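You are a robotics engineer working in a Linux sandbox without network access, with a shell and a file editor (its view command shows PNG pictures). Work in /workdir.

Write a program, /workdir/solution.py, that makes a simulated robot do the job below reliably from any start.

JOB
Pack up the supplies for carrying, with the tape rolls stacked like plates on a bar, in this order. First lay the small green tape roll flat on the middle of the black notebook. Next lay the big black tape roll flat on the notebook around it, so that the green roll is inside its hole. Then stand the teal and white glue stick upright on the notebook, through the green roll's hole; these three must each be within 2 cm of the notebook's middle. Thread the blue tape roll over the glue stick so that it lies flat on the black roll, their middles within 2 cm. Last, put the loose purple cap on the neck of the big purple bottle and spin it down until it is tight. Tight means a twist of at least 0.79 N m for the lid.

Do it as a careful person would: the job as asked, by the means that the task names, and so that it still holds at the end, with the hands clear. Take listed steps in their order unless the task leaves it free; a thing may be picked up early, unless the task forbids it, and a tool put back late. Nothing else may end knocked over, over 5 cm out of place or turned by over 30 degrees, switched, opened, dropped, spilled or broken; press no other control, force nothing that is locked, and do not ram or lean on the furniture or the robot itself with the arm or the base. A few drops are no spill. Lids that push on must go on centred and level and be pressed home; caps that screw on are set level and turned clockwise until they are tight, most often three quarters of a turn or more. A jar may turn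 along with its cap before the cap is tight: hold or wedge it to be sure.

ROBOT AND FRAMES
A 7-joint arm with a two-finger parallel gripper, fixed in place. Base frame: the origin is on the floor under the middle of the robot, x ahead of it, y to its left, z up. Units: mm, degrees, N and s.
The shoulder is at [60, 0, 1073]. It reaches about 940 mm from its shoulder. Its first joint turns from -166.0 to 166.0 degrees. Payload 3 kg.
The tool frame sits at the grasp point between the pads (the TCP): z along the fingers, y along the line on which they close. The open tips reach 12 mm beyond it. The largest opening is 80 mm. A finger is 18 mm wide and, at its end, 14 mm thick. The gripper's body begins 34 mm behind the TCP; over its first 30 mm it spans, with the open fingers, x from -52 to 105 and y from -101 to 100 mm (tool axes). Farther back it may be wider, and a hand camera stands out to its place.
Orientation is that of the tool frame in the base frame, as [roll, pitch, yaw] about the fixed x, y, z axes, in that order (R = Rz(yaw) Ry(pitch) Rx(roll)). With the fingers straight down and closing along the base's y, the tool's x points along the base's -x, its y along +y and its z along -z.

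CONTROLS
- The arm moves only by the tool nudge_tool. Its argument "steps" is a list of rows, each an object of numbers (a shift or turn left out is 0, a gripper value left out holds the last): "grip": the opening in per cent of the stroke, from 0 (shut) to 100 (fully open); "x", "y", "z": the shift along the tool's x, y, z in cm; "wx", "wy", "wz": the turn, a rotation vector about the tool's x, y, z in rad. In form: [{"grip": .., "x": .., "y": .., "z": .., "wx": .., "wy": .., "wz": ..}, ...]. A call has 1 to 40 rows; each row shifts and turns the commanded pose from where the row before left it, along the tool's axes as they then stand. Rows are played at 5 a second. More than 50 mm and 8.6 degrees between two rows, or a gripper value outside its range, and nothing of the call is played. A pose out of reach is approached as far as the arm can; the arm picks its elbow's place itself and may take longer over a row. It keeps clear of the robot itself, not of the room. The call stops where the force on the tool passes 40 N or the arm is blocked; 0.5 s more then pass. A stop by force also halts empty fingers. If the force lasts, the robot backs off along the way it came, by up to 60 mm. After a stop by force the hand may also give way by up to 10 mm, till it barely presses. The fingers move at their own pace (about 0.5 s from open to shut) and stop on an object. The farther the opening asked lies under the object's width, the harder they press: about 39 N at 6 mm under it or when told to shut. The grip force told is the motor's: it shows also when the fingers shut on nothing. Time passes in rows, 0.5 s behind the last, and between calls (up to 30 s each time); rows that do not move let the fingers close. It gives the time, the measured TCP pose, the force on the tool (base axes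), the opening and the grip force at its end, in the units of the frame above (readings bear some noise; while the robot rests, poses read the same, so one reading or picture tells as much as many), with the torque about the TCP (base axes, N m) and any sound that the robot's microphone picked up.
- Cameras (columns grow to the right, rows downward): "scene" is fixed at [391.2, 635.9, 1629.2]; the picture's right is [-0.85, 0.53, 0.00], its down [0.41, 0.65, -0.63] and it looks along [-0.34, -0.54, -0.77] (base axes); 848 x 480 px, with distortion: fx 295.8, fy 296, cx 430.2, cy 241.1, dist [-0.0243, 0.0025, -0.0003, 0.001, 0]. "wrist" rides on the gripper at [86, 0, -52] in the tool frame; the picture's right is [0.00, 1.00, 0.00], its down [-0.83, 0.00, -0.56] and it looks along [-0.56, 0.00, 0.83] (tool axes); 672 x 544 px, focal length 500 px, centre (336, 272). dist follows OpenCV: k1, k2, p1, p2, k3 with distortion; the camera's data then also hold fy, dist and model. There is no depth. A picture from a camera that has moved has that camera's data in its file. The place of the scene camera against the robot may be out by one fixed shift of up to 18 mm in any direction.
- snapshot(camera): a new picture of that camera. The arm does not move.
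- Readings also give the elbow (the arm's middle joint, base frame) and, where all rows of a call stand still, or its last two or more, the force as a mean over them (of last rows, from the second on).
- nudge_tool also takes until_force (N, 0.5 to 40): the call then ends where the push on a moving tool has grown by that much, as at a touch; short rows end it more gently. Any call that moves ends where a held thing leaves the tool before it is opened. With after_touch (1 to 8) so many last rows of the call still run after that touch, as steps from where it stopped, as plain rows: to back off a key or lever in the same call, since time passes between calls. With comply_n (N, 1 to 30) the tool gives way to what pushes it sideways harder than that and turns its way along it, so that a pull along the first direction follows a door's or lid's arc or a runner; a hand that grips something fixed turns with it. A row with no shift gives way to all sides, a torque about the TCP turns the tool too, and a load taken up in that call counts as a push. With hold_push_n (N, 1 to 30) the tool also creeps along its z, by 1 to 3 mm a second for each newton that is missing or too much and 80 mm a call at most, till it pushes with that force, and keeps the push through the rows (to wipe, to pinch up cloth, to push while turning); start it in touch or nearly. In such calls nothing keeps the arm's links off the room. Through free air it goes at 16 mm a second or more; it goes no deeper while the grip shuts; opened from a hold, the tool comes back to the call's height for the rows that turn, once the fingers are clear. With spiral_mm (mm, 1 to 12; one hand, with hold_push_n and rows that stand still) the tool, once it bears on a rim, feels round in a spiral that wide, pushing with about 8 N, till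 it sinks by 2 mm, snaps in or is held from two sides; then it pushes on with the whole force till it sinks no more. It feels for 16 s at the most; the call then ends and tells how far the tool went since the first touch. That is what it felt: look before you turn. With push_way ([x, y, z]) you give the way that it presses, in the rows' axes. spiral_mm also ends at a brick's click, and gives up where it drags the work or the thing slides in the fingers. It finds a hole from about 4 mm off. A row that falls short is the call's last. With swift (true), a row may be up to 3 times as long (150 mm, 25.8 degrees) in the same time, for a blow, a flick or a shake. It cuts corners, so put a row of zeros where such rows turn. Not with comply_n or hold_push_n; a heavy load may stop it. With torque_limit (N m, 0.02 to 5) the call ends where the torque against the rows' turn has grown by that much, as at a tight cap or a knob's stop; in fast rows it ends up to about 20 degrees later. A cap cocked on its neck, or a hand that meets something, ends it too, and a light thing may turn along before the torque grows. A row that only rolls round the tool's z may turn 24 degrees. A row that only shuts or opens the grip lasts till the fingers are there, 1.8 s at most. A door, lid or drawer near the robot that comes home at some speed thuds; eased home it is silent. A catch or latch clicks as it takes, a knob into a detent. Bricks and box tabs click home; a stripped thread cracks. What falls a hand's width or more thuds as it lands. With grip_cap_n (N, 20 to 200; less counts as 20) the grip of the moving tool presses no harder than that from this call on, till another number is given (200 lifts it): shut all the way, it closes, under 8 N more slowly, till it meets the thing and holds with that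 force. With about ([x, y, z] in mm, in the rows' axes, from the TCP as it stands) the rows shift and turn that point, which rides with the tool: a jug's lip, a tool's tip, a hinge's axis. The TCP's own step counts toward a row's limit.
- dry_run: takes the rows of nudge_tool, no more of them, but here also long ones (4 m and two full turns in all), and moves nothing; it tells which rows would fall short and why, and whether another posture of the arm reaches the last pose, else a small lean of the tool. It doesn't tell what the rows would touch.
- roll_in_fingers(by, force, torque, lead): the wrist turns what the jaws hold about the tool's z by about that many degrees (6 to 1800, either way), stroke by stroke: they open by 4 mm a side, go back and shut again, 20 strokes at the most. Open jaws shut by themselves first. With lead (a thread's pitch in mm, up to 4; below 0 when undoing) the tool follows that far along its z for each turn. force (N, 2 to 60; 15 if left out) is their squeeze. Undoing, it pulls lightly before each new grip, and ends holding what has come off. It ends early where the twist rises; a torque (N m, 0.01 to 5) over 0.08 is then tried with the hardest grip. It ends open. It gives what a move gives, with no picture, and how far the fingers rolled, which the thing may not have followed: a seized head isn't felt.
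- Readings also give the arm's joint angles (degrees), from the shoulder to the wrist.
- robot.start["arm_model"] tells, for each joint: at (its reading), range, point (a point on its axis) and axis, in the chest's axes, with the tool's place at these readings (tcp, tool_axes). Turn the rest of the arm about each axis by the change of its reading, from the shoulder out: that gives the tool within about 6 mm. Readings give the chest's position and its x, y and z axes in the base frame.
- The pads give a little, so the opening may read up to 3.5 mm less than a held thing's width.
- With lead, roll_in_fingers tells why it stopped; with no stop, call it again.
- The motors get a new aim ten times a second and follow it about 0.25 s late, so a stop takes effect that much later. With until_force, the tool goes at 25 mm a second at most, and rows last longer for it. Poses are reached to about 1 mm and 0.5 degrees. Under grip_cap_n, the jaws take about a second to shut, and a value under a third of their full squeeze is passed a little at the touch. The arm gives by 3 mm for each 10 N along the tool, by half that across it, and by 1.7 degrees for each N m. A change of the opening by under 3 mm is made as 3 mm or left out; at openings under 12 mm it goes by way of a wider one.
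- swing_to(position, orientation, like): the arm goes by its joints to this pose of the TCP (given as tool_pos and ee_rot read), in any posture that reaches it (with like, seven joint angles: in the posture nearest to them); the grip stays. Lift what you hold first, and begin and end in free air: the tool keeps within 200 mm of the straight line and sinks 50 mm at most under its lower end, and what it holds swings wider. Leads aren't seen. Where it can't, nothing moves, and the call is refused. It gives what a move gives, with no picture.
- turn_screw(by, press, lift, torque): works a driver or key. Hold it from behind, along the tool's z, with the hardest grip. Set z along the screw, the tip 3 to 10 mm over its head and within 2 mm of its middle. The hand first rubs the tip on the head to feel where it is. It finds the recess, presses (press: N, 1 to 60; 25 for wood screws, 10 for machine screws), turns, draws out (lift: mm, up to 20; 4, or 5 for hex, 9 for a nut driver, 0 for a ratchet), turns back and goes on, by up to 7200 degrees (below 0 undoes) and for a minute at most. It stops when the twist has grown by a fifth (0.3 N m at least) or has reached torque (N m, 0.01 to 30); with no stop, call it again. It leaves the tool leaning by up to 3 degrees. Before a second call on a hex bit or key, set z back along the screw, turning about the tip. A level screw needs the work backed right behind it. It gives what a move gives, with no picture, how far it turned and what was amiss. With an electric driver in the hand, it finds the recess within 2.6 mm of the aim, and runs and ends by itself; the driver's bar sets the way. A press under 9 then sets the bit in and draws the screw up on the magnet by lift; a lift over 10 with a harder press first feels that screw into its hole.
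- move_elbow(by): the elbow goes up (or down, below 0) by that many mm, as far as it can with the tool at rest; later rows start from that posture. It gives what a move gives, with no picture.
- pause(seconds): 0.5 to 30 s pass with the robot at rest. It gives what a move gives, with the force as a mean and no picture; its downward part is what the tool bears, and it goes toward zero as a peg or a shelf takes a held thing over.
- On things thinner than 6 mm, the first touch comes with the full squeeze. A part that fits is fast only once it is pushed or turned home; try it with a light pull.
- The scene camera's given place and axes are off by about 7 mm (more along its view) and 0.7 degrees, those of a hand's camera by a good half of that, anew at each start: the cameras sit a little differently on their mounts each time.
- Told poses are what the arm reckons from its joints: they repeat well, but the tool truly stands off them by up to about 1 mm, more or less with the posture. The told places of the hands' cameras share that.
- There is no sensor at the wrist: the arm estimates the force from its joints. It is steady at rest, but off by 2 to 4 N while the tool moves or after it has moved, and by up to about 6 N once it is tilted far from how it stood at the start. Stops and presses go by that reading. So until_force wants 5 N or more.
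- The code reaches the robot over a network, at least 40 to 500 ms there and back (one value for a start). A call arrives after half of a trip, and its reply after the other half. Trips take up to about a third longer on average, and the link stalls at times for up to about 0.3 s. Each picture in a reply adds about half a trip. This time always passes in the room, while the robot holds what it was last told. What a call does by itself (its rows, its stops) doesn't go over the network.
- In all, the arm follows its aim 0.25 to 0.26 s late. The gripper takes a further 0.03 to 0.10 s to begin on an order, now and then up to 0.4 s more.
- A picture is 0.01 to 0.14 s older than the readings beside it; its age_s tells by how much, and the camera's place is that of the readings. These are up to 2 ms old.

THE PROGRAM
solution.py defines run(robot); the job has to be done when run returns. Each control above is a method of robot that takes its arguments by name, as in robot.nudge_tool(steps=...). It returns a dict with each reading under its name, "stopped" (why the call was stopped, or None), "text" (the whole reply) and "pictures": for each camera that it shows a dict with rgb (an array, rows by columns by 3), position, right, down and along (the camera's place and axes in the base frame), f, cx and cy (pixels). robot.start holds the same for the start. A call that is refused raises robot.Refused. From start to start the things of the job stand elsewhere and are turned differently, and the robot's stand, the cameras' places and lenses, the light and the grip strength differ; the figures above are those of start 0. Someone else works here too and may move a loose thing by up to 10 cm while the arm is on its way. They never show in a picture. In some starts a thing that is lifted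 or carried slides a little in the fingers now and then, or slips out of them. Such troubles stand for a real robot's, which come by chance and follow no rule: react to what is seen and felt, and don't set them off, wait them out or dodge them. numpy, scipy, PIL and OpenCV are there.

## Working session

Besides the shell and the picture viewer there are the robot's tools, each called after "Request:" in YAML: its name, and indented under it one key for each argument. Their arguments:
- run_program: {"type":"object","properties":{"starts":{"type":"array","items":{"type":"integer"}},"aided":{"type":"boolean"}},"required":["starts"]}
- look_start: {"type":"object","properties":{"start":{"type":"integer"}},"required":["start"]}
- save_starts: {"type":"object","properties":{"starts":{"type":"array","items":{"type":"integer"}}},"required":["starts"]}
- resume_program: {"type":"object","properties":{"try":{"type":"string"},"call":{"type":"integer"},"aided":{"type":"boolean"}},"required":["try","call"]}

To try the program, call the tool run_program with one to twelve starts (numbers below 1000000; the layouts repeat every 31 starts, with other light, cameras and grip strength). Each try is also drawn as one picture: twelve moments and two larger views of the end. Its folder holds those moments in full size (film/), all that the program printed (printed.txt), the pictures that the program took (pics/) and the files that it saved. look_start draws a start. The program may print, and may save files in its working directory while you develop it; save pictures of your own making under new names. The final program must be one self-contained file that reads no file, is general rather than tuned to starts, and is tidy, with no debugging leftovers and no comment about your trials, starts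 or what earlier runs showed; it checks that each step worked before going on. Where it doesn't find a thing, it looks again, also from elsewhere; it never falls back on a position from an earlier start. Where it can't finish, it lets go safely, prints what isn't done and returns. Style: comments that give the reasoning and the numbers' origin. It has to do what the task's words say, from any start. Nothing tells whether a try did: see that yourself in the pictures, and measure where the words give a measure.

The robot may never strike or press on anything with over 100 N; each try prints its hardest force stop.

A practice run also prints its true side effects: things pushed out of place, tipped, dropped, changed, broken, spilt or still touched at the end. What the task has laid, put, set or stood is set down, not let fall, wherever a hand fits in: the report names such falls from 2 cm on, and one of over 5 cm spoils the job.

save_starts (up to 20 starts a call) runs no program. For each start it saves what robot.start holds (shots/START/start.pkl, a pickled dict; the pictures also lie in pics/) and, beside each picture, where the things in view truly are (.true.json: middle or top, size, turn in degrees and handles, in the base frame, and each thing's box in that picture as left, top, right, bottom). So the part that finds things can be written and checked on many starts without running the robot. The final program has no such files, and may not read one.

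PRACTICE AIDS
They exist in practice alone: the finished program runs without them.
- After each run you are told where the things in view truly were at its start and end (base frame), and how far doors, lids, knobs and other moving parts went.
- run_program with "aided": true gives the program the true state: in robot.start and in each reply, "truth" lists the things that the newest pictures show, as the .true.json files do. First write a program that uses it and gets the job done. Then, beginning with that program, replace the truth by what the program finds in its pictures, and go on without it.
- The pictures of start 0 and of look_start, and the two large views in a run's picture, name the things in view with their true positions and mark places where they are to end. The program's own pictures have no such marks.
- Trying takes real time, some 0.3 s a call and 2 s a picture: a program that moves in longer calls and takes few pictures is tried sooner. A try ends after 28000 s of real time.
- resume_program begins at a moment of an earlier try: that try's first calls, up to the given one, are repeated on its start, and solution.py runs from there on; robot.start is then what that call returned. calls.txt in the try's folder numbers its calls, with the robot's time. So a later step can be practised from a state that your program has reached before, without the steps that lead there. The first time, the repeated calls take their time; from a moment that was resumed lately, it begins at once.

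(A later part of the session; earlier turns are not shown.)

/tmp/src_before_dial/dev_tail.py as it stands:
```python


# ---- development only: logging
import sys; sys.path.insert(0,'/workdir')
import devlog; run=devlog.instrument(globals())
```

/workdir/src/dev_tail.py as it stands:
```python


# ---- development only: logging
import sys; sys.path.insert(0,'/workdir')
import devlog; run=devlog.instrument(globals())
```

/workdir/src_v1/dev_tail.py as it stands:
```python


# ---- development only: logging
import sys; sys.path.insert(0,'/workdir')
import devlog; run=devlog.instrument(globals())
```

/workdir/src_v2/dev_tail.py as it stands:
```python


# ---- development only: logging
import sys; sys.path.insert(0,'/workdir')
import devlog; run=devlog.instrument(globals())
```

```bash
cd /workdir && awk '$1>=84 && $1<=260' runs/053_start34/trace.txt | grep -v " travel \[" | cut -c1-160 | head -110; echo; awk '$1>=95 && $1<=126' runs/053_start28/trace.txt | cut -c1-160
```

```text
  85  125.0   see glue True [725.5 209.5 958. ] tilt 0 m 0.85 sh 1.00 lvl 909.5 err [-0.5 -1.5  0. ] ttilt 0
  87  126.4   see glue True [725.2 209.6 958. ] tilt 0 m 0.85 sh 1.00 lvl 909.5 err [-0.8 -1.4  0. ] ttilt 0
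  92  133.0   load glue [ 1.7  0.  22.4] tilt 0 w 24.1 err [-0.8 -1.4 -0.4] ttilt 0
  94  136.8   load glue [ 0.8  0.2 60.8] tilt 1 w 23.0 err [ 0.8 -0.4 -1.8] ttilt 2
  94  136.8   see green True [403.5 377.9 932. ] tilt 0 m 0.89 sh 0.88 lvl 909.5 err [ 0.5 -1.1  0. ] ttilt 0
  95  138.7 TROUBLE in travel stopped in row 3: the held thing left the tool; the commanded pose is now the measured one
  95  138.7 RECOVER
  96  140.4 HUNT glue
  98  142.1   see glue True [560.5 448.8 922. ] tilt 90 m 0.85 sh 0.96 lvl 909.5 err [ 1.5 -4.2 -1. ] ttilt 90
  98  142.1 TAKE glue
  98  142.1 grasp glue [538.9 448.1 926.7 -51.9   0.  -23.7] gap 7
 102  150.8   see glue True [561.5 452.8 922. ] tilt 90 m 0.75 sh 0.72 lvl 909.5 err [ 2.5 -0.2 -1. ] ttilt 90
 104  152.4   see glue True [561.  452.6 922. ] tilt 89 m 0.82 sh 1.00 lvl 909.5 err [ 2.  -0.4 -1. ] ttilt 90
 109  159.0   load glue [-17.5  -0.   12.6] tilt 89 w 23.8 err [ 2.3 -0.9  0.2] ttilt 90
 110  161.0 PUT_BACK
 114  176.2 touch -0.9 z 978.3 [1.0, -1.9, 2.2]
 114  176.2 LET_GO
 116  179.1 HUNT black
 118  185.0   see black True [384.4 383.  946.5] tilt 0 m 0.75 sh 1.00 lvl 909.5 err [ 1.4 -3.  -0.5] ttilt 0
 118  185.0 HUNT glue
 120  188.5   see glue True [723.6 206.9 958. ] tilt 0 m 0.85 sh 1.00 lvl 909.5 err [-0.4 -2.1  0. ] ttilt 0
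 120  188.5 TAKE black
 120  188.5 grasp black [339.  397.8 958.5  17.    0.    0. ] gap 7
 124  195.4   see black True [384.2 384.7 946.5] tilt 0 m 0.88 sh 0.86 lvl 909.5 err [ 1.2 -1.3 -0.5] ttilt 0
 126  196.9   see black True [383.7 384.7 946.5] tilt 0 m 0.84 sh 0.51 lvl 909.5 err [ 0.7 -1.3 -0.5] ttilt 0
 131  202.7   load black [ -0.3 -48.3  12.6] tilt 0 w 20.2 err [ 1.2 -1.3 -0.4] ttilt 0
 132  204.1 PUT_BACK
 135  212.0 touch 1.2 z 947.2 [-0.4, -0.7, 1.2]
 135  212.0 LET_GO
 137  214.6 HUNT black
 139  217.1   see black True [700.7 342.7 932.9] tilt 0 m 0.94 sh 1.00 lvl 908.9 err [ 0.7 -2.3 -1.1] ttilt 0
 139  217.1 TAKE black
 139  217.1 grasp black [672.6 381.3 944.9   4.1   0.    0. ] gap 49
 143  221.8   see black True [700.6 344.2 933.2] tilt 0 m 0.94 sh 0.94 lvl 909.2 err [ 0.6 -0.8 -0.8] ttilt 0
 145  223.2   see black True [700.7 344.4 933.3] tilt 0 m 0.92 sh 0.49 lvl 909.3 err [ 0.7 -0.6 -0.7] ttilt 0
 149  229.3 TROUBLE in take stopped in row 3: the held thing left the tool; the commanded pose is now the measured one
 149  229.3 RECOVER
 150  231.0 HUNT black
 152  233.3   see black True [699.7 344.7 932.6] tilt 0 m 0.87 sh 1.00 lvl 908.6 err [ 0.7 -2.3 -1.4] ttilt 0
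 152  233.3 TAKE black
 152  233.3 grasp black [671.6 383.3 944.6   3.9   0.    0. ] gap 49
 156  238.4   see black True [699.4 346.1 932.9] tilt 0 m 0.93 sh 0.94 lvl 908.9 err [ 0.4 -0.9 -1.1] ttilt 0
 158  239.7   see black True [699.8 346.6 933.3] tilt 0 m 0.93 sh 0.51 lvl 909.3 err [ 0.8 -0.4 -0.7] ttilt 0
 163  245.6   load black [ -0.2 -47.   11.7] tilt 0 w 17.6 err [ 0.6 -0.6 -1. ] ttilt 0
 165  249.0   load black [ -0.2 -47.   11.7] tilt 0 w 17.6 err [ 0.4 -0.6 -0.9] ttilt 0
 165  249.0   see green True [388.6 384.1 931.8] tilt 0 m 0.99 sh 1.00 lvl 909.3 err [ 0.6  0.1 -0.2] ttilt 0
 167  251.4   load black [ -0.2 -47.   11.7] tilt 1 w 17.6 err [ 0.9 -0.6 -0.2] ttilt 0
 168  252.6 place black [343.8 398.5 957.9  17.5  -0.1   0. ] gap 37
 168  252.6 TROUBLE in set_down the stack has been disturbed
 168  252.6 RECOVER
 168  252.6 PUT_BACK
 171  260.6 touch 0.3 z 945.2 [0.6, -1.1, -1.1]
 171  260.6 LET_GO
 173  263.2 HUNT black
 175  265.6   see black True [700.1 345.  932.7] tilt 0 m 0.91 sh 1.00 lvl 908.7 err [ 1.1 -2.  -1.3] ttilt 0
 175  265.6 TAKE green
 175  265.6 grasp green [388.6 384.1 937.3  -1.5   0.    0. ] gap 31
 179  271.2   see green True [389.2 384.1 931.2] tilt 0 m 0.92 sh 1.00 lvl 908.7 err [ 1.2  0.1 -0.8] ttilt 0
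 181  272.8   see green True [389.3 384.8 931.2] tilt 0 m 0.91 sh 1.00 lvl 908.7 err [ 1.3  0.8 -0.8] ttilt 0
 186  279.0   load green [0.2 0.  5.7] tilt 1 w 61.2 err [ 1.1 -0.1 -1.1] ttilt 0
 187  280.4 PUT_BACK
 190  287.3 touch -0.2 z 923.7 [-0.6, -2.4, 3.6]
 190  287.3 LET_GO
 192  289.9 HUNT green
 195  293.3   see green True [206.  528.7 918.3] tilt 0 m 0.95 sh 1.00 lvl 908.8 err [ 2.  -1.3 -0.7] ttilt 0
 195  293.3 TAKE green
 195  293.3 grasp green [206.  528.7 923.8  -2.6  -0.  -16. ] gap 19
 199  298.1   see green True [204.5 530.1 918.9] tilt 0 m 0.97 sh 1.00 lvl 909.4 err [ 0.5  0.1 -0.1] ttilt 0
 201  299.9   see green True [204.3 530.7 919.2] tilt 0 m 0.98 sh 1.00 lvl 909.7 err [0.3 0.7 0.2] ttilt 0
 206  306.0   load green [1.1 0.  5.4] tilt 0 w 61.2 err [ 0.5 -0.2 -0.5] ttilt 0
 209  310.5   load green [1.1 0.  5.4] tilt 0 w 61.2 err [ 0.8 -0.2 -0.6] ttilt 0
 209  310.5   see notebook True [403.2 373.2 916.2] tilt 0 m 0.86 sh 0.72 lvl 909.7 err [ 3.2 -0.8  0.2] ttilt 0
 211  312.8   load green [1.1 0.  5.4] tilt 0 w 61.2 err [0.5 0.4 0. ] ttilt 0
 212  313.9 place green [402.9 372.9 937.7 -11.4   0.2 -15.9] gap 21
 213  317.3 touch 0.0 z 937.7 [0.0, -0.4, 1.3]
 213  317.3 LET_GO
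 217  321.0   see green True [404.  373.9 932.2] tilt 0 m 0.93 sh 1.00 lvl 909.7 err [ 1.  -0.1  0.2] ttilt 0
 217  321.0 TAKE black
 217  321.0 grasp black [680.7 388.6 944.7  -8.    0.    0. ] gap 46
 221  326.9   see black True [699.8 345.9 933.7] tilt 0 m 0.97 sh 0.94 lvl 909.7 err [ 0.8 -1.1 -0.3] ttilt 0
 223  328.5   see black True [699.9 346.2 933.6] tilt 0 m 0.96 sh 0.52 lvl 909.6 err [ 0.9 -0.8 -0.4] ttilt 0
 228  334.2   load black [  0.  -46.6  11.7] tilt 0 w 19.1 err [-0.4 -0.3 -0.8] ttilt 0
 230  337.7   load black [  0.  -46.6  11.7] tilt 0 w 19.1 err [-0.6 -1.2 -0.8] ttilt 0
 230  337.7   see green True [403.8 373.5 932.1] tilt 0 m 0.98 sh 0.97 lvl 909.6 err [ 0.8 -0.5  0.1] ttilt 0
 232  340.0   load black [  0.  -46.6  11.7] tilt 0 w 19.1 err [-0.2 -1.4 -0.4] ttilt 0
 233  341.1 place black [363.5 396.8 958.3   7.4  -0.   -0. ] gap 40
 234  344.8 touch 0.1 z 958.4 [0.8, -3.3, -0.8]
 234  344.8 LET_GO
 238  348.4   see black True [405.1 372.9 946.6] tilt 0 m 0.81 sh 0.93 lvl 909.6 err [ 0.1 -1.1 -0.4] ttilt 0
 238  348.4 TAKE glue
 238  348.4 grasp glue [723.6 206.9 981.5  18.7   0.    0. ] gap 35
 242  354.5   see glue True [723.8 208.3 958.1] tilt 0 m 0.85 sh 1.00 lvl 909.6 err [-0.2 -0.7  0.1] ttilt 0
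 244  356.0   see glue True [723.8 208.5 958.1] tilt 0 m 0.89 sh 1.00 lvl 909.6 err [-0.2 -0.5  0.1] ttilt 0
 249  362.5   load glue [ 0.6  0.  23.2] tilt 0 w 23.8 err [-0.3 -0.9 -0.5] ttilt 0
 251  366.3   load glue [ 0.6  0.  23.2] tilt 1 w 23.8 err [ 0.  -0.9 -0.8] ttilt 0
 251  366.3   see green True [404.  373.5 932.1] tilt 0 m 0.91 sh 0.86 lvl 909.6 err [ 1.  -0.5  0.1] ttilt 0
 253  368.5   load glue [ 0.6  0.  23.2] tilt 0 w 23.8 err [-0.1 -0.8 -0.1] ttilt 0
 253  368.5   see green True [403.7 372.8 932.1] tilt 0 m 0.93 sh 0.62 lvl 909.6 err [ 0.7 -1.2  0.1] ttilt 0
 254  369.8 place glue [403.9 373.5 994.3  24.6  -0.    0.1] gap 31
 255  374.4 touch 0.0 z 994.3 [0.9, -2.8, 2.6]
 255  374.4 LET_GO
 259  378.5   see glue True [403.1 370.8 971.1] tilt 0 m 0.59 sh 1.00 lvl 909.6 err [ 0.1 -1.2  0.1] ttilt 0
 259  378.5 TAKE blue
 259  378.5 grasp blue [582.2 135.4 928.2  21.5   0.    0. ] gap 46

  96  164.6   see blue True [839.7  66.5 921.3] tilt 0 m 0.99 sh 0.60 lvl 908.8 err [ 0.7  0.5 -0.7] ttilt 0
 101  171.3   load blue [ -0.9 -46.5   8.8] tilt 0 w 18.1 err [ 1.1  0.9 -2. ] ttilt 0
 102  175.8 TROUBLE in travel stopped in row 13: the held thing left the tool; the commanded pose is now the measured one
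 102  175.8 RECOVER
 103  177.6 HUNT blue
 104  180.0 travel [ 479.6  215.3 1141.7    0.     0.     0. ] elbow -8
 105  180.0   see blue True [599.7 235.6 920.5] tilt 0 m 0.97 sh 1.00 lvl 908.0 err [-1.3  1.6 -1.5] ttilt 0
 105  180.0 TAKE blue
 105  180.0 grasp blue [644.4 250.1 928.  -95.2   0.    4. ] gap 23
 107  187.0 travel [ 644.4  250.1 1033.   -95.2    0.     4. ] elbow 5
 109  188.1   see blue True [601.1 235.2 921. ] tilt 0 m 0.96 sh 1.00 lvl 908.5 err [ 0.1  1.2 -1. ] ttilt 0
 111  190.1   see blue True [601.3 234.4 921.2] tilt 0 m 0.97 sh 0.54 lvl 908.7 err [ 0.3  0.4 -0.8] ttilt 0
 116  196.6   load blue [ -0.5 -46.7   7.3] tilt 0 w 18.4 err [-0.5  1.4 -1.6] ttilt 0
 117  201.6 travel [ 454.9  279.  1061.4  -35.2   -0.1    4.1] elbow 2
 118  201.6   load blue [ -0.5 -46.7   7.3] tilt 0 w 18.4 err [-0.3  1.  -1.5] ttilt 0
 118  201.6   see glue True [454.2 313.9 970.2] tilt 0 m 0.63 sh 1.00 lvl 908.7 err [-0.8  0.9 -0.8] ttilt 0
 119  204.5 travel [ 442.6  368.4 1061.4  -31.9   -0.1    4.1] elbow -1
 120  204.5   load blue [ -0.5 -46.7   7.3] tilt 0 w 18.4 err [ 0.3  0.5 -1.5] ttilt 0
 121  206.1 place blue [442.6 368.4 989.4 -31.9  -0.1   4.1] gap 26
 122  211.0 touch 0.2 z 989.6 [0.3, 0.2, 1.5]
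 122  211.0 LET_GO
 126  215.5   see blue True [452.8 323.5 982.2] tilt 0 m 0.99 sh 0.85 lvl 908.7 err [-0.2  0.5 -0.8] ttilt 0
 126  215.5 TAKE cap
 126  215.5 grasp cap [170.2 576.  925.8 -31.2   0.    0. ] gap 12
```

```bash
cd /workdir && wc -l src/*.py && cat build.sh && cat mode.txt && ls
```

```text
    5 src/dev_tail.py
  225 src/p1_motion.py
  311 src/p2_vision.py
  223 src/p3_bench.py
  325 src/p4_job.py
  240 src/p5_run.py
 1329 total
#!/bin/bash
# build.sh [dev]
cd /workdir; cat src/p[0-9]_*.py > solution.py; [ "$1" = dev ] && cat src/dev_tail.py >> solution.py; python3 -m pyflakes solution.py 2>/dev/null; python3 -c "import runpy; runpy.run_path('solution.py')"; wc -l solution.py
__pycache__
build.sh
capx.py
data.py
dev.py
devlog.py
dial2.py
dial3.py
dial4.py
dialx.py
ev.sh
fk.py
lib.py
mkstate.py
mode.txt
mont.py
pics
plan_fail.pkl
pr.sh
replay.py
runs
score.py
shots
showlog.py
solution.py
src
src_v1
src_v2
start0
state.pkl
stub_stack.py
summ.py
t1.py
t10.py
t11.py
t12.py
t2.py
t3.py
t4.py
t5.py
t6.py
t7.py
t8.py
t9.py
tb.py
tc.py
tg.py
tg2.py
tg3.py
tg4.py
th.py
tl.py
tmp.png
tmp_scene.png
tmp_scene10.png
tmp_scene5.png
ts.py
tw.py
v
vis.py
```

```bash
cd /workdir && cat src/p1_motion.py
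```

```text
import collections
import contextlib
import copy

import cv2
import numpy as np
from scipy import ndimage
from scipy.interpolate import interp1d
from scipy.sparse.csgraph import dijkstra
from scipy.spatial import ConvexHull
from scipy.spatial.transform import Rotation

UP = np.array([0.0, 0.0, 1.0])
DOWN = np.diag([-1.0, 1.0, -1.0])       # tool axes with the fingers down and the camera facing ahead
SHOULDER = np.array([60.0, 0.0, 1073.0])
UPPER_ARM, FOREARM = 326.6, 392.8       # shoulder-elbow and elbow-wrist, from the arm model
WRIST_BACK, WRIST_ASIDE = 207.0, 88.0   # the wrist's centre lies so far behind and beside the TCP
REACH = UPPER_ARM + FOREARM - 14        # a fully stretched arm tracks and feels badly
SPIN_RANGE = (-100.0, 185.0)            # joint 7 allows -119 to 209; near its ends the elbow swings out
TIP = 12.0                              # the fingertips reach this far beyond the TCP
STROKE = 80.0
MARGIN = 15.0                           # mm kept from everything on the way


class Trouble(Exception):
    """A step did not work out; the caller looks again and retries, or gives up."""


def turn(vector_deg):
    return Rotation.from_rotvec(np.asarray(vector_deg, float), degrees=True).as_matrix()


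def unit(v):
    return v / np.maximum(np.linalg.norm(v, axis=-1, keepdims=True), 1e-9)


def heading(deg):
    return np.array([np.cos(np.radians(deg)), np.sin(np.radians(deg)), 0.0])


def azimuth(p):
    p = np.asarray(p, float)
    return np.degrees(np.arctan2(p[..., 1] - SHOULDER[1], p[..., 0] - SHOULDER[0]))


def wrap(deg, middle=0.0, period=360.0):
    return (deg - middle + period / 2) % period - period / 2 + middle


def flat_distance(a, b):
    return float(np.hypot(a[0] - b[0], a[1] - b[1]))


# A pose is [x, y, z, spin, roll, pitch]. Spin is the hand's yaw counted from the direction in which
# the arm reaches, so it is what joint 7 has to do, and straight lines between poses keep that joint in
# its range. Roll and pitch tilt the hand in its own yawed frame: while they stay, a held thing stays level.

def axes_of(q):
    q = np.asarray(q, float)
    yaw = (azimuth(q) + q[..., 3])[..., None] * UP
    tilt = np.stack([q[..., 4], q[..., 5], np.zeros_like(q[..., 4])], -1)
    return turn(yaw) @ turn(tilt) @ DOWN


def pose_of(p, axes):
    quaternion = Rotation.from_matrix(axes @ DOWN).as_quat()
    yaw = np.degrees(2 * np.arctan2(quaternion[..., 2:3], quaternion[..., 3:]))
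    tilt = Rotation.from_matrix(turn(-yaw * UP) @ axes @ DOWN).as_rotvec(degrees=True)
    return np.concatenate([p, wrap(yaw - azimuth(p)[..., None], np.mean(SPIN_RANGE)), tilt[..., :2]], -1)


def raised(q, dz):
    return q + np.array([0, 0, dz, 0, 0, 0.0])


def sample_path(corners, step, angle=6.0):
    """Poses along straight lines between the corners, at most `step` mm and `angle` degrees apart."""
    poses = [corners[0]]
    for a, b in zip(corners, corners[1:]):
        swing = abs(azimuth(b) - azimuth(a) + b[3] - a[3]) + np.linalg.norm(b[4:] - a[4:])
        count = max(1, int(np.ceil(max(np.linalg.norm(b[:3] - a[:3]) / step, swing / angle))))
        poses += [a + (b - a) * (i + 1) / count for i in range(count)]
    return np.array(poses)


def hand_balls(opening):
    """Balls (x, y, z, radius; tool axes) that cover the hand's underside and ends, its camera and its fingers."""
    body = [(x, y, -47, 13) for x in (-39, -19, 0, 20) for y in np.linspace(-88, 88, 10)]
    body += [(x, y, -75, 20) for x in (-12, 12) for y in (-82, 82)]
    camera = [(x, y, -47, 13) for x in (45, 70, 93) for y in (-13, 13)] + [(83, 0, -72, 22)]
    fingers = [(0, side * (opening / 2 + half), z, max(half, 10))
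               for side in (-1, 1) for z, half in ((2, 7), (-20, 13))]
    return np.array(body + camera + fingers, float)


def arm_balls(poses, axes):
    """Balls over wrist and forearm with the elbow up, and how far the wrist is from the shoulder."""
    along = axes[:, :, 2]
    flange = poses[:, :3] - WRIST_BACK * along
    out = unit((flange - SHOULDER) * [1, 1, 0])
    out = unit(out - along * np.sum(out * along, 1, keepdims=True))
    wrist = flange - WRIST_ASIDE * out
    span = np.linalg.norm(wrist - SHOULDER, axis=1, keepdims=True)
    line = (wrist - SHOULDER) / span
    run = (UPPER_ARM ** 2 - FOREARM ** 2 + span ** 2) / (2 * span)
    elbow = SHOULDER + run * line + np.sqrt(np.maximum(UPPER_ARM ** 2 - run ** 2, 0)) * unit(UP - line * line[:, 2:])
    back, left = unit(elbow - wrist), np.cross(out, along)
    # The forearm passes the wrist on its left side, and so stands out farther there.
    parts = [(flange + 125 * along, 52), (flange + 70 * along, 58), (flange, 60), (wrist, 62),
             (wrist + 70 * left, 62), (wrist + 80 * left + 75 * back, 45), (wrist + 60 * left + 150 * back, 50),
             (wrist + 230 * back, 65), (wrist + 310 * back, 70)]
    balls = np.stack([np.column_stack([centre, np.full(len(poses), radius)]) for centre, radius in parts], 1)
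    return balls, span[:, 0]


def clearance(poses, tool_balls, posts):
    """For each pose, the least gap between arm, hand and load and the obstacles; it shrinks near the arm's limits too.

    Obstacles are upright posts (x, y, radius, top) that stand on the counter."""
    poses = np.atleast_2d(poses)
    axes = axes_of(poses)
    arm, span = arm_balls(poses, axes)
    centres = poses[:, None, :3] + np.einsum('nij,kj->nki', axes, tool_balls[:, :3])
    centres = np.concatenate([centres, arm[:, :, :3]], 1)
    radii = np.concatenate([tool_balls[:, 3], arm[0, :, 3]])
    gap = np.full(len(poses), 100.0)
    posts = posts[posts[:, 3] > (centres[:, :, 2] - radii).min() - 60]
    if len(posts):
        aside = np.hypot(centres[:, :, None, 0] - posts[:, 0], centres[:, :, None, 1] - posts[:, 1]) - posts[:, 2]
        above = centres[:, :, None, 2] - posts[:, 3]
        apart = np.hypot(np.maximum(aside, 0), np.maximum(above, 0)) + np.minimum(np.maximum(aside, above), 0)
        gap = np.minimum(gap, (apart - radii[:, None]).min((1, 2)))
    room = np.hypot(poses[:, 0] - SHOULDER[0], poses[:, 1] - SHOULDER[1]) - 270   # nearer, the arm folds up
    return np.minimum(gap, MARGIN + 3 * np.minimum(REACH - span, room))


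def plan(start, goal, tool_balls, posts, toll):
    """The corners of a short and low way between two poses; `toll` prices each mm by where it lies.

    Random poses near the straight way make a road map, whose edges are checked in full only as they are needed."""
    dice = np.random.default_rng(0)
    for count, spread in ((120, 1.0), (300, 2.0)):
        nodes = start + np.clip(dice.uniform(-0.4, 1.4, (count, 1)), 0, 1) * (goal - start)
        nodes += spread * dice.uniform(0, 1, (count, 1)) * dice.normal(size=(count, 6)) * [110, 110, 0, 70, 0, 8]
        nodes[:, 2] += spread * 220 * dice.uniform(0, 1, count) ** 2
        nodes[:, 3] = np.clip(nodes[:, 3], *SPIN_RANGE)
        nodes = np.vstack([raised(end, dz) for end in (start, goal) for dz in (25, 60, 110, 170, 240)] + [nodes])
        nodes = np.vstack([start, goal, nodes[clearance(nodes, tool_balls, posts) >= MARGIN]])
        # An end that lies close to something may be left or reached, but never by coming closer still.
        needed = np.minimum(clearance(nodes, tool_balls, posts), MARGIN) - 1
        price = toll(nodes)
        lengths = np.linalg.norm((nodes[:, None] - nodes) * [1, 1, 1, 1.5, 3, 3], axis=2)
        linked = lengths <= np.sort(lengths, 1)[:, min(20, len(nodes) - 1), None]
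        linked[:12] = True   # the ends and the poses above them
        first, second = np.nonzero(np.triu(linked | linked.T, 1))
        free = clearance((nodes[first] + nodes[second]) / 2, tool_balls, posts) >= np.minimum(needed[first], needed[second])
        costs = np.full(lengths.shape, np.inf)
        costs[first[free], second[free]] = 30 + (lengths * (price[:, None] + price) / 2)[first[free], second[free]]
        costs, checked = np.minimum(costs, costs.T), set()
        while (before := dijkstra(costs, indices=0, return_predecessors=True)[1])[1] >= 0:
            way = [1]
            while way[0] != 0:
                way.insert(0, before[way[0]])
            for i, j in set(zip(way, way[1:])) - checked:
                checked.add((i, j))
                gaps = clearance(sample_path([nodes[i], nodes[j]], 15, 8), tool_balls, posts)
                if gaps.min() < min(needed[i], needed[j]):
                    costs[i, j] = costs[j, i] = np.inf
            if np.isfinite(costs[way[:-1], way[1:]]).all():
                return nodes[way[1:]]
    raise Trouble('there is no free way for the arm')


class Arm:
    """The robot's controls, with the commanded pose kept track of: every call's rows start from that."""

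    def __init__(self, robot):
        self.robot = robot
        self.reading = robot.start
        self.aim = self.measured()

    def measured(self):
        axes = Rotation.from_euler('xyz', self.reading['ee_rot'], degrees=True).as_matrix()
        return pose_of(np.array(self.reading['tool_pos'], float), axes)

    @property
    def width(self):
        return self.reading['width']

    def play(self, rows, **options):
        """Plays rows; tells whether they all ran, unstopped and within reach."""
        self.reading = self.robot.nudge_tool(steps=rows, **options)
        return not self.reading['stopped'] and not any(key.startswith('out of reach') for key in self.reading)

    def move(self, *corners, step=40.0, **options):
        """Goes through the given poses; tells whether it got there."""
        poses = sample_path([self.aim, *corners], step)
        axes = axes_of(poses)
        shifts = np.einsum('nji,nj->ni', axes[:-1], np.diff(poses[:, :3], axis=0)) / 10
        turns = Rotation.from_matrix(axes[:-1].transpose(0, 2, 1) @ axes[1:]).as_rotvec()
        rows = [dict(zip(('x', 'y', 'z', 'wx', 'wy', 'wz'), map(float, [*s, *t]))) for s, t in zip(shifts, turns)]
        for first in range(0, len(rows), 40):
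            if not self.play(rows[first:first + 40], **options):
                self.aim = self.measured()
                return False
        self.aim = poses[-1]
        return True

    def grip(self, opening):
        self.play([{'grip': 100 * min(opening, STROKE) / STROKE}])

    def swing(self, pose):
        """Goes by the joints, into the posture with the elbow straight up; for free air only."""
        angles = Rotation.from_matrix(axes_of(pose)).as_euler('xyz', degrees=True)
        like = [float(azimuth(pose)), -10, 0, 95, 0, 90, float(-pose[3])]
        try:
            self.reading = self.robot.swing_to(position=pose[:3].tolist(), orientation=angles.tolist(), like=like)
            self.aim = self.measured()
        except self.robot.Refused:   # rows go as far as the arm can
            self.move(pose)

    def raise_elbow(self):
        """The elbow lags sideways in wide moves, whereas the planning counts on it being up."""
        if abs(np.cross(heading(azimuth(self.aim)), np.array(self.reading['elbow']) - SHOULDER)[2]) > 45:
            self.reading = self.robot.move_elbow(by=120)
```

```bash
cd /workdir && cat src/p2_vision.py
```

```text
# Seeing. Everything is found with the hand camera by laying a model's outline over the picture.
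# A place is a 4 x 4 matrix: a thing's axes (z along its own axis) and its middle.

def place_of(centre, axes=np.eye(3)):
    centre, axes = np.asarray(centre, float), np.asarray(axes, float)
    place = np.zeros(np.broadcast_shapes(centre.shape[:-1], axes.shape[:-2]) + (4, 4))
    place[..., :3, :3], place[..., :3, 3], place[..., 3, 3] = axes, centre, 1
    return place


def tool_place(q):
    return place_of(np.asarray(q)[..., :3], axes_of(q))


def apply(place, points):
    return points @ np.swapaxes(place[..., :3, :3], -1, -2) + place[..., None, :3, 3]


def tilt_of(place):
    return float(np.degrees(np.arccos(np.clip(place[2, 2], -1, 1))))


def squared(place, across):
    """The same place of a round thing, turned about the thing's own axis till its y points the way `across`."""
    x = unit(np.cross(across, place[:3, 2]))
    return place_of(place[:3, 3], np.column_stack([x, np.cross(place[:3, 2], x), place[:3, 2]]))


# The hand camera's right, down and viewing axes and its place in the tool frame, as specified.
MOUNT = place_of([86.3, 0, -52.3], np.array([[0, 1, 0], [-0.8264, 0, -0.5631], [-0.5631, 0, 0.8264]]).T)


def ramp(x, none, full):
    return np.clip((x - none) / (full - none), 0, 1)


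# Colours are told by r = log(R/G) and b = log(B/G), which shade and exposure leave alone. Under the room's
# warm light (r, b) is about: wood (0.4, -0.5), grey and white (0.15, -0.1), green tape (-0.35, -0.55),
# teal (-0.5, -0.05), blue tape (-0.2, 0.45), purple (0.5, 0.6). Each ramp lies between two of these.
COLOURS = {
    'green': lambda r, b, v: ramp(r, 0.22, -0.1) * ramp(b, -0.18, -0.36),
    'teal': lambda r, b, v: ramp(r, 0.0, -0.3) * ramp(b, -0.42, -0.25) * ramp(b, 0.25, 0.12),
    'blue': lambda r, b, v: ramp(b - r, -0.1, 0.4) * ramp(b, 0.0, 0.2),
    'purple': lambda r, b, v: ramp(b, -0.1, 0.3) * ramp(r, 0.05, 0.25),
    'grey': lambda r, b, v: ramp(r - b, 0.62, 0.36) * ramp(r - b, -0.15, 0.0) * ramp(abs(r + b), 0.5, 0.3),
    'black': lambda r, b, v: COLOURS['grey'](r, b, v) * ramp(v, 190, 120),
    'white': lambda r, b, v: COLOURS['grey'](r, b, v) * ramp(v, 80, 130),
    'dark': lambda r, b, v: -np.log(v) / 0.6,   # an edge counts fully where one side is 1.8 times as bright
    'warm': lambda r, b, v: r - b,
    'wood': lambda r, b, v: ramp(r - b, 0.4, 0.6) * ramp(r, 0.15, 0.25) * ramp(r, 0.8, 0.65) * ramp(v, 45, 65),
}


class View:
    """A picture of the hand camera, with the hand and its load blanked out."""

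    def __init__(self, picture, mount_error=np.zeros(3), hand=()):
        told = place_of(picture['position'], np.array([picture[k] for k in ('right', 'down', 'along')]).T)
        self.tool = told @ np.linalg.inv(MOUNT)
        self.camera = self.tool @ place_of(mount_error) @ MOUNT
        self.focal, self.middle = picture['f'], np.array([picture['cx'], picture['cy']]) - 0.5
        smooth = cv2.GaussianBlur(picture['rgb'].astype(np.float32), (0, 0), 0.8) + 6   # 6 tames grain in the dark
        red, green, blue = cv2.split(smooth)
        self.channels = np.log(red / green), np.log(blue / green), red
        self.maps = {}
        self.free = np.ones(red.shape, np.float32)
        self.free = self.without([apply(self.tool, corners) for corners in hand]).free

    def pixels(self, local):
        return (local[..., :2] * (self.focal / np.maximum(local[..., 2:], 1)) + self.middle).astype(np.float32)

    def without(self, solids):
        """The same view with the given solids, each the hull of some points, blanked out as well."""
        view = copy.copy(self)
        view.free = self.free.copy()
        for corners in solids:
            local = apply(np.linalg.inv(self.camera), corners)
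            if local[:, 2].max() > 1:
                cv2.fillConvexPoly(view.free, cv2.convexHull(np.clip(self.pixels(local), -2e4, 2e4).astype(np.int32)), 0)
        return view

    def sample(self, colour, pixels):
        if colour != 'free' and colour not in self.maps:
            self.maps[colour] = COLOURS[colour](*self.channels).astype(np.float32)
        return np.vstack([cv2.remap(self.maps.get(colour, self.free), part, None, cv2.INTER_LINEAR)
                          for part in np.array_split(pixels, len(pixels) // 30000 + 1)])

    def at(self, colour, points):
        return self.sample(colour, self.pixels(apply(np.linalg.inv(self.camera), points)))


def finger_corners(opening):
    """Boxes round the fingertips and the thicker fingers behind them, with 1 mm to spare."""
    return [np.array([(x, side * (opening / 2 + y), z) for x in (-half, half) for y in (-1, thick) for z in span])
            for side in (-1, 1) for half, thick, span in ((10.5, 15, (-7, 10.5)), (12, 27, (-30, -6)))]


class Shape:
    """A thing's edges and faces, in its own axes.

    An edge point has the thing's colour on its inner side and something else on its outer side. It shows
    when just one of the two surfaces that meet there faces the camera."""

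    def __init__(self, colour, radius, height, hole=0.0):
        self.colour, self.radius, self.height, self.hole = colour, radius, height, hole
        self.edges = []
        self.faces = np.zeros((0, 3))   # points that must show the thing's colour

    def edge(self, colour, points, outward, first, second=np.zeros(3)):
        self.edges.append((colour, *(np.broadcast_to(v, points.shape) for v in (points, outward, first, second))))
        return self

    def wall(self, colour, rim, outward, top=None, bottom=None, sides=(), slant=0):
        """The outline of an upright wall: the far part of its top, the near part of its foot, its flanks.

        With `slant`, the ends are probed aslant, so that they also tell when the thing lies on its side."""
        for z, end in ((top, UP), (bottom, -UP)):
            if z is not None:
                self.edge(colour, rim + z * UP, unit(outward + slant * end), outward, end)
        for z in sides:
            self.edge(colour, rim + z * UP, outward, outward + np.roll(outward, 1, 0), outward + np.roll(outward, -1, 0))
        return self

    def showing(self, *points):
        self.faces = np.vstack(points)
        return self

    def half_height(self, tilt):
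        return self.height / 2 * abs(np.cos(np.radians(tilt))) + self.radius * np.sin(np.radians(tilt))


def circle(count):
    return np.array([heading(a) for a in np.arange(count) * 360 / count])


def rounded_box(length, width, corner, per_side):
    """Points round a rectangle with rounded corners, and the outward directions there."""
    points, outward = [], []
    half = np.array([length / 2 - corner, width / 2 - corner, 0])
    for way in (0, 90, 180, 270):
        ends = [half * np.sign(heading(way + a)) for a in (-45, 45)]
        bend = [heading(way + a) for a in (15, 30, 45, 60, 75) if corner > 10]
        points += [p + corner * heading(way) for p in np.linspace(*ends, per_side + 2)[1:-1]]
        points += [ends[1] + corner * w for w in bend]
        outward += [heading(way)] * per_side + bend
    return np.array(points), np.array(outward)


def roll_shape(colour, radius, height, hole):
    """A roll of tape; the pale card core, 3 mm thick round the hole, is its clearest mark."""
    ring, top, core = circle(48), height / 2 * UP, hole + 3.1
    shape = Shape(colour, radius, height, hole).showing(circle(16) * (radius + core) / 2 + top)
    shape.edge(colour, ring * core + top, -ring, UP).edge('dark', ring * core + top, -ring, UP)
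    if colour == 'black':   # its glossy flank mirrors the counter, so only its top has an outline
        return shape.edge(colour, ring * (radius - 0.3) + top, ring, UP)
    return shape.wall(colour, ring * (radius - 0.3), ring, height / 2, -height / 2)


def make_shapes():
    """The things of the job, in mm. Outlines are where the colour ends, a little inside glossy flanks."""
    ring = circle(36)
    glue = Shape('teal', 12.5, 97).showing(np.outer([36, 42, 46], UP), circle(6) * 7 + 44 * UP)
    glue.wall('teal', ring * 11.8, ring, 47.2, slant=0.8).wall('teal', ring * 11.3, ring, sides=np.linspace(16, 42, 5))
    glue.edge('teal', ring * 12 + 12.6 * UP, -UP, ring)
    glue.wall('white', ring * 11.8, ring, bottom=-48.5, slant=0.8).wall('white', ring * 12.3, ring, sides=np.linspace(-42, 6, 6))
    cap = Shape('purple', 29, 40).showing(circle(8) * 22, circle(8) * 22 + 18 * UP)
    cap.wall('purple', ring * 28.2, ring, 18.8, -20, np.linspace(-16, 14, 5), 0.8)
    notebook = Shape('black', 130, 13).showing(rounded_box(120, 180, 10, 3)[0], rounded_box(50, 80, 10, 2)[0])
    notebook.wall('black', *rounded_box(148, 207, 0, 16), 6.5, -6.5)
    # The bottle's origin is the middle of its foot; the mouth is a shape of its own, on the same axis.
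    bottle = Shape('purple', 85, 0).showing(np.outer(np.arange(150, 240, 10), UP))
    bottle.wall('purple', *rounded_box(160, 90, 28, 5), bottom=2, sides=(30, 60, 90, 120))
    mouth = Shape('purple', 26, 0).showing(circle(12) * 22 - 20 * UP).edge('dark', ring * 25.7, ring, UP)
    # In the hand, little of the black roll's top is in sight, and its flank stands out against the counter.
    held_black = roll_shape('black', 57.5, 48, 38).wall('dark', circle(48) * 57.2, circle(48), None, -24, (-12, 0, 12))
    return {'green': roll_shape('green', 31, 19, 17.3), 'black': roll_shape('black', 57.5, 48, 38),
            'blue': roll_shape('blue', 56, 25, 38), 'glue': glue, 'cap': cap, 'notebook': notebook,
            'bottle': bottle, 'mouth': mouth, 'held black': held_black}


SHAPES = make_shapes()
MOUTH_HEIGHT = 252.5   # above the bottle's foot
# How much of an outline must be borne out. Teal is the glue stick's alone, but its white half is often in shade;
# the bottle has many purple curves that resemble its mouth.
GOOD_MATCH = collections.defaultdict(lambda: 0.48, glue=0.38, mouth=0.6)


def outline_match(view, shape, places, slack, need=0.6):
    """For each place, how well the outline fits to within `slack` mm (0 to 1), and the share of it in sight.

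    Hidden parts count as misses only as far as less than the share `need` is in sight."""
    local = np.linalg.inv(view.camera) @ places
    eye = -np.einsum('nji,nj->ni', local[:, :3, :3], local[:, :3, 3])
    total, seen, due = np.zeros((3, len(places)))
    for colour, points, outward, first, second in shape.edges:
        shows = (eye @ first.T > np.sum(points * first, 1)) != (eye @ second.T > np.sum(points * second, 1))
        used = shows.any(0)
        if not used.any():
            continue
        shows, centres = shows[:, used], apply(local, points[used])
        # Probes at mixed distances give the match a peak rather than a plateau.
        reach = np.maximum(slack * np.resize([0.5, 1.3, 0.9], used.sum()), 1.3 * centres[..., 2] / view.focal)
        step = reach[..., None] * (outward[used] @ local[:, :3, :3].transpose(0, 2, 1))
        inner, outer = view.pixels(centres - step), view.pixels(centres + step)
        free = shows & (view.sample('free', inner) + view.sample('free', outer) > 1.99)
        total += np.sum(free * np.clip(view.sample(colour, inner) - view.sample(colour, outer), -0.5, 1), 1)
        seen += free.sum(1)
        due += shows.sum(1)
    return total / np.maximum(seen, need * due + 1e-9), seen / np.maximum(due, 1)


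def face_match(view, shape, places):
    pixels = view.pixels(apply(np.linalg.inv(view.camera) @ places, shape.faces))
    free = view.sample('free', pixels)
    return np.sum(free * view.sample(shape.colour, pixels), 1) / np.maximum(free.sum(1), 0.4 * len(shape.faces))


def refine(view, shape, place, spread, slacks=(3, 1.6, 0.8), need=0.6, frame=np.eye(3), prior=0.0):
    """Improves a place by the cross-entropy method; gives it with its match.

    `spread` holds the first search's width for shifts (mm) and turns (degrees) in the axes of `frame`.
    With `prior`, moves that the picture does not ask for are avoided."""
    dice = np.random.default_rng(0)
    spread = np.asarray(spread, float)

    def moved(changes):
        shifts, turns = np.hsplit(changes * spread, 2)
        return place_of(place[:3, 3] + shifts @ frame.T, turn(turns @ frame.T) @ place[:3, :3])

    def match(changes, slack):
        return outline_match(view, shape, moved(changes), slack, need)[0]

    mean, scatter = np.zeros(6), np.eye(6)
    for slack in np.repeat(slacks, 4):
        changes = dice.multivariate_normal(mean, scatter, 200) * (spread > 0)
        best = changes[np.argsort(prior * np.sum(changes ** 2, 1) - match(changes, slack))[:24]]
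        scatter = 0.8 * (best - mean).T @ (best - mean) / len(best) + 0.2 * scatter + 1e-5 * np.eye(6)
        mean = best.mean(0)
    return moved(mean[None])[0], float(match(mean[None], slacks[-1])[0])


def search(view, shape, level, yaws, tilt, around=None, within=1100.0, need=0.6):
    """The best few places for a thing whose middle is at the height `level`, with their matches."""
    step, axes = max(3.0, shape.radius / 12), turn([0, tilt, 0])
    around = view.camera[:3, 3] if around is None else around
    span = np.arange(-within, within + 1, step)
    grid = np.stack(np.meshgrid(around[0] + span, around[1] + span, level), -1)[:, :, 0]
    # Only places near pixels of the thing's colour are worth a try.
    heart = axes @ shape.faces.mean(0)
    hits = (view.at(shape.colour, grid + heart[2] * UP) > 0.5) & (view.at('free', grid + heart[2] * UP) > 0.5)
    size = int(2 * np.linalg.norm(shape.faces @ axes.T - heart[2] * UP, axis=1).min() / step) + 3
    centres = grid[ndimage.maximum_filter(hits, size)]
    if not len(centres):
        return []
    places = np.concatenate([place_of(centres, turn(yaw * UP) @ axes) for yaw in yaws])
    places = places[face_match(view, shape, places) > 0.6]
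    if not len(places):
        return []
    matches = np.concatenate([outline_match(view, shape, part, 1.2 * step, need)[0]
                              for part in np.array_split(places, len(places) // 4000 + 1)])
    found = []
    while len(found) < 3 and matches.max() > 0.25:
        best = places[np.argmax(matches)]
        found.append((best, matches.max()))
        matches[np.linalg.norm(places[:, :2, 3] - best[:2, 3], axis=1) < shape.radius] = 0
    return found


def calibrate(pictures, opening):
    """The shift of the camera from its told place, in tool axes, from where the dark finger pads show.

    In the mean of several pictures the fingers stay sharp while the room blurs away."""
    view = View({**pictures[0], 'rgb': np.mean([p['rgb'] for p in pictures], 0)})
    pads = Shape('dark', 0, 0)
    for side in (-1, 1):
        back = np.linspace([9.4, side * (opening / 2 + 8.7), -6], [9.4, side * (opening / 2 + 8.7), 7], 18)
        tip = np.linspace([9.4, side * (opening / 2 + 2), 9.2], [9.4, side * (opening / 2 + 7.5), 9.2], 12)
        pads.edge('dark', back, [0, side, 0], [1, 0, 0]).edge('dark', tip, UP, [1, 0, 0])
    place, match = refine(view, pads, view.tool, [4, 4, 4, 0, 0, 0], (5, 2.5, 1, 0.4), 0.9, view.tool[:3, :3])
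    return -(np.linalg.inv(view.tool) @ place)[:3, 3], match


class Dial:
    """Tells how the bottle is turned under the hand, from its outline in pictures taken at known spins."""

    def __init__(self, views):
        self.known, self.depths = list(views), np.array([self.depth(view) for view in views.values()])
        self.spins = np.arange(min(views) - 6, max(views) + 6, 0.25)

    @staticmethod
    def depth(view):
        """How far each pixel lies inside the bottle's outline; the picture's last quarter shows only cap and fingers."""
        patches = ndimage.label(COLOURS['purple'](*view.channels)[:len(view.free) * 3 // 4] > 0.5)[0]
        inside = ndimage.binary_fill_holes(patches == 1 + np.argmax(np.bincount(patches.ravel(), minlength=2)[1:]))
        return ndimage.distance_transform_edt(inside) - ndimage.distance_transform_edt(~inside)

    def read(self, view):
        """The spin at which the bottle, as it stood at first, looked like this; good to about a degree."""
        depth = self.depth(view)
        rows, columns = np.nonzero(np.abs(depth) <= 1)
        misfits = interp1d(self.known, self.depths[:, rows, columns], axis=0, fill_value='extrapolate')(self.spins)
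        # Hand and bottle give by a few mm. That shifts and scales the outline, and must not pass for a turn.
        down, right = np.array(np.gradient(cv2.GaussianBlur(depth, (0, 0), 2)))[:, rows, columns]
        gives, weights = np.column_stack([down, right, down * rows + right * columns]), np.ones(len(rows))
        for _ in range(5):   # parts of the outline that fit badly count ever less
            rest = misfits - (misfits * weights) @ np.linalg.pinv(gives * weights[:, None]).T @ gives.T
            best = np.argmin(np.sum((rest * weights) ** 2, 1))
            weights = 1 / np.hypot(1, rest[best] / 1.5)
        return float(self.spins[best])
```

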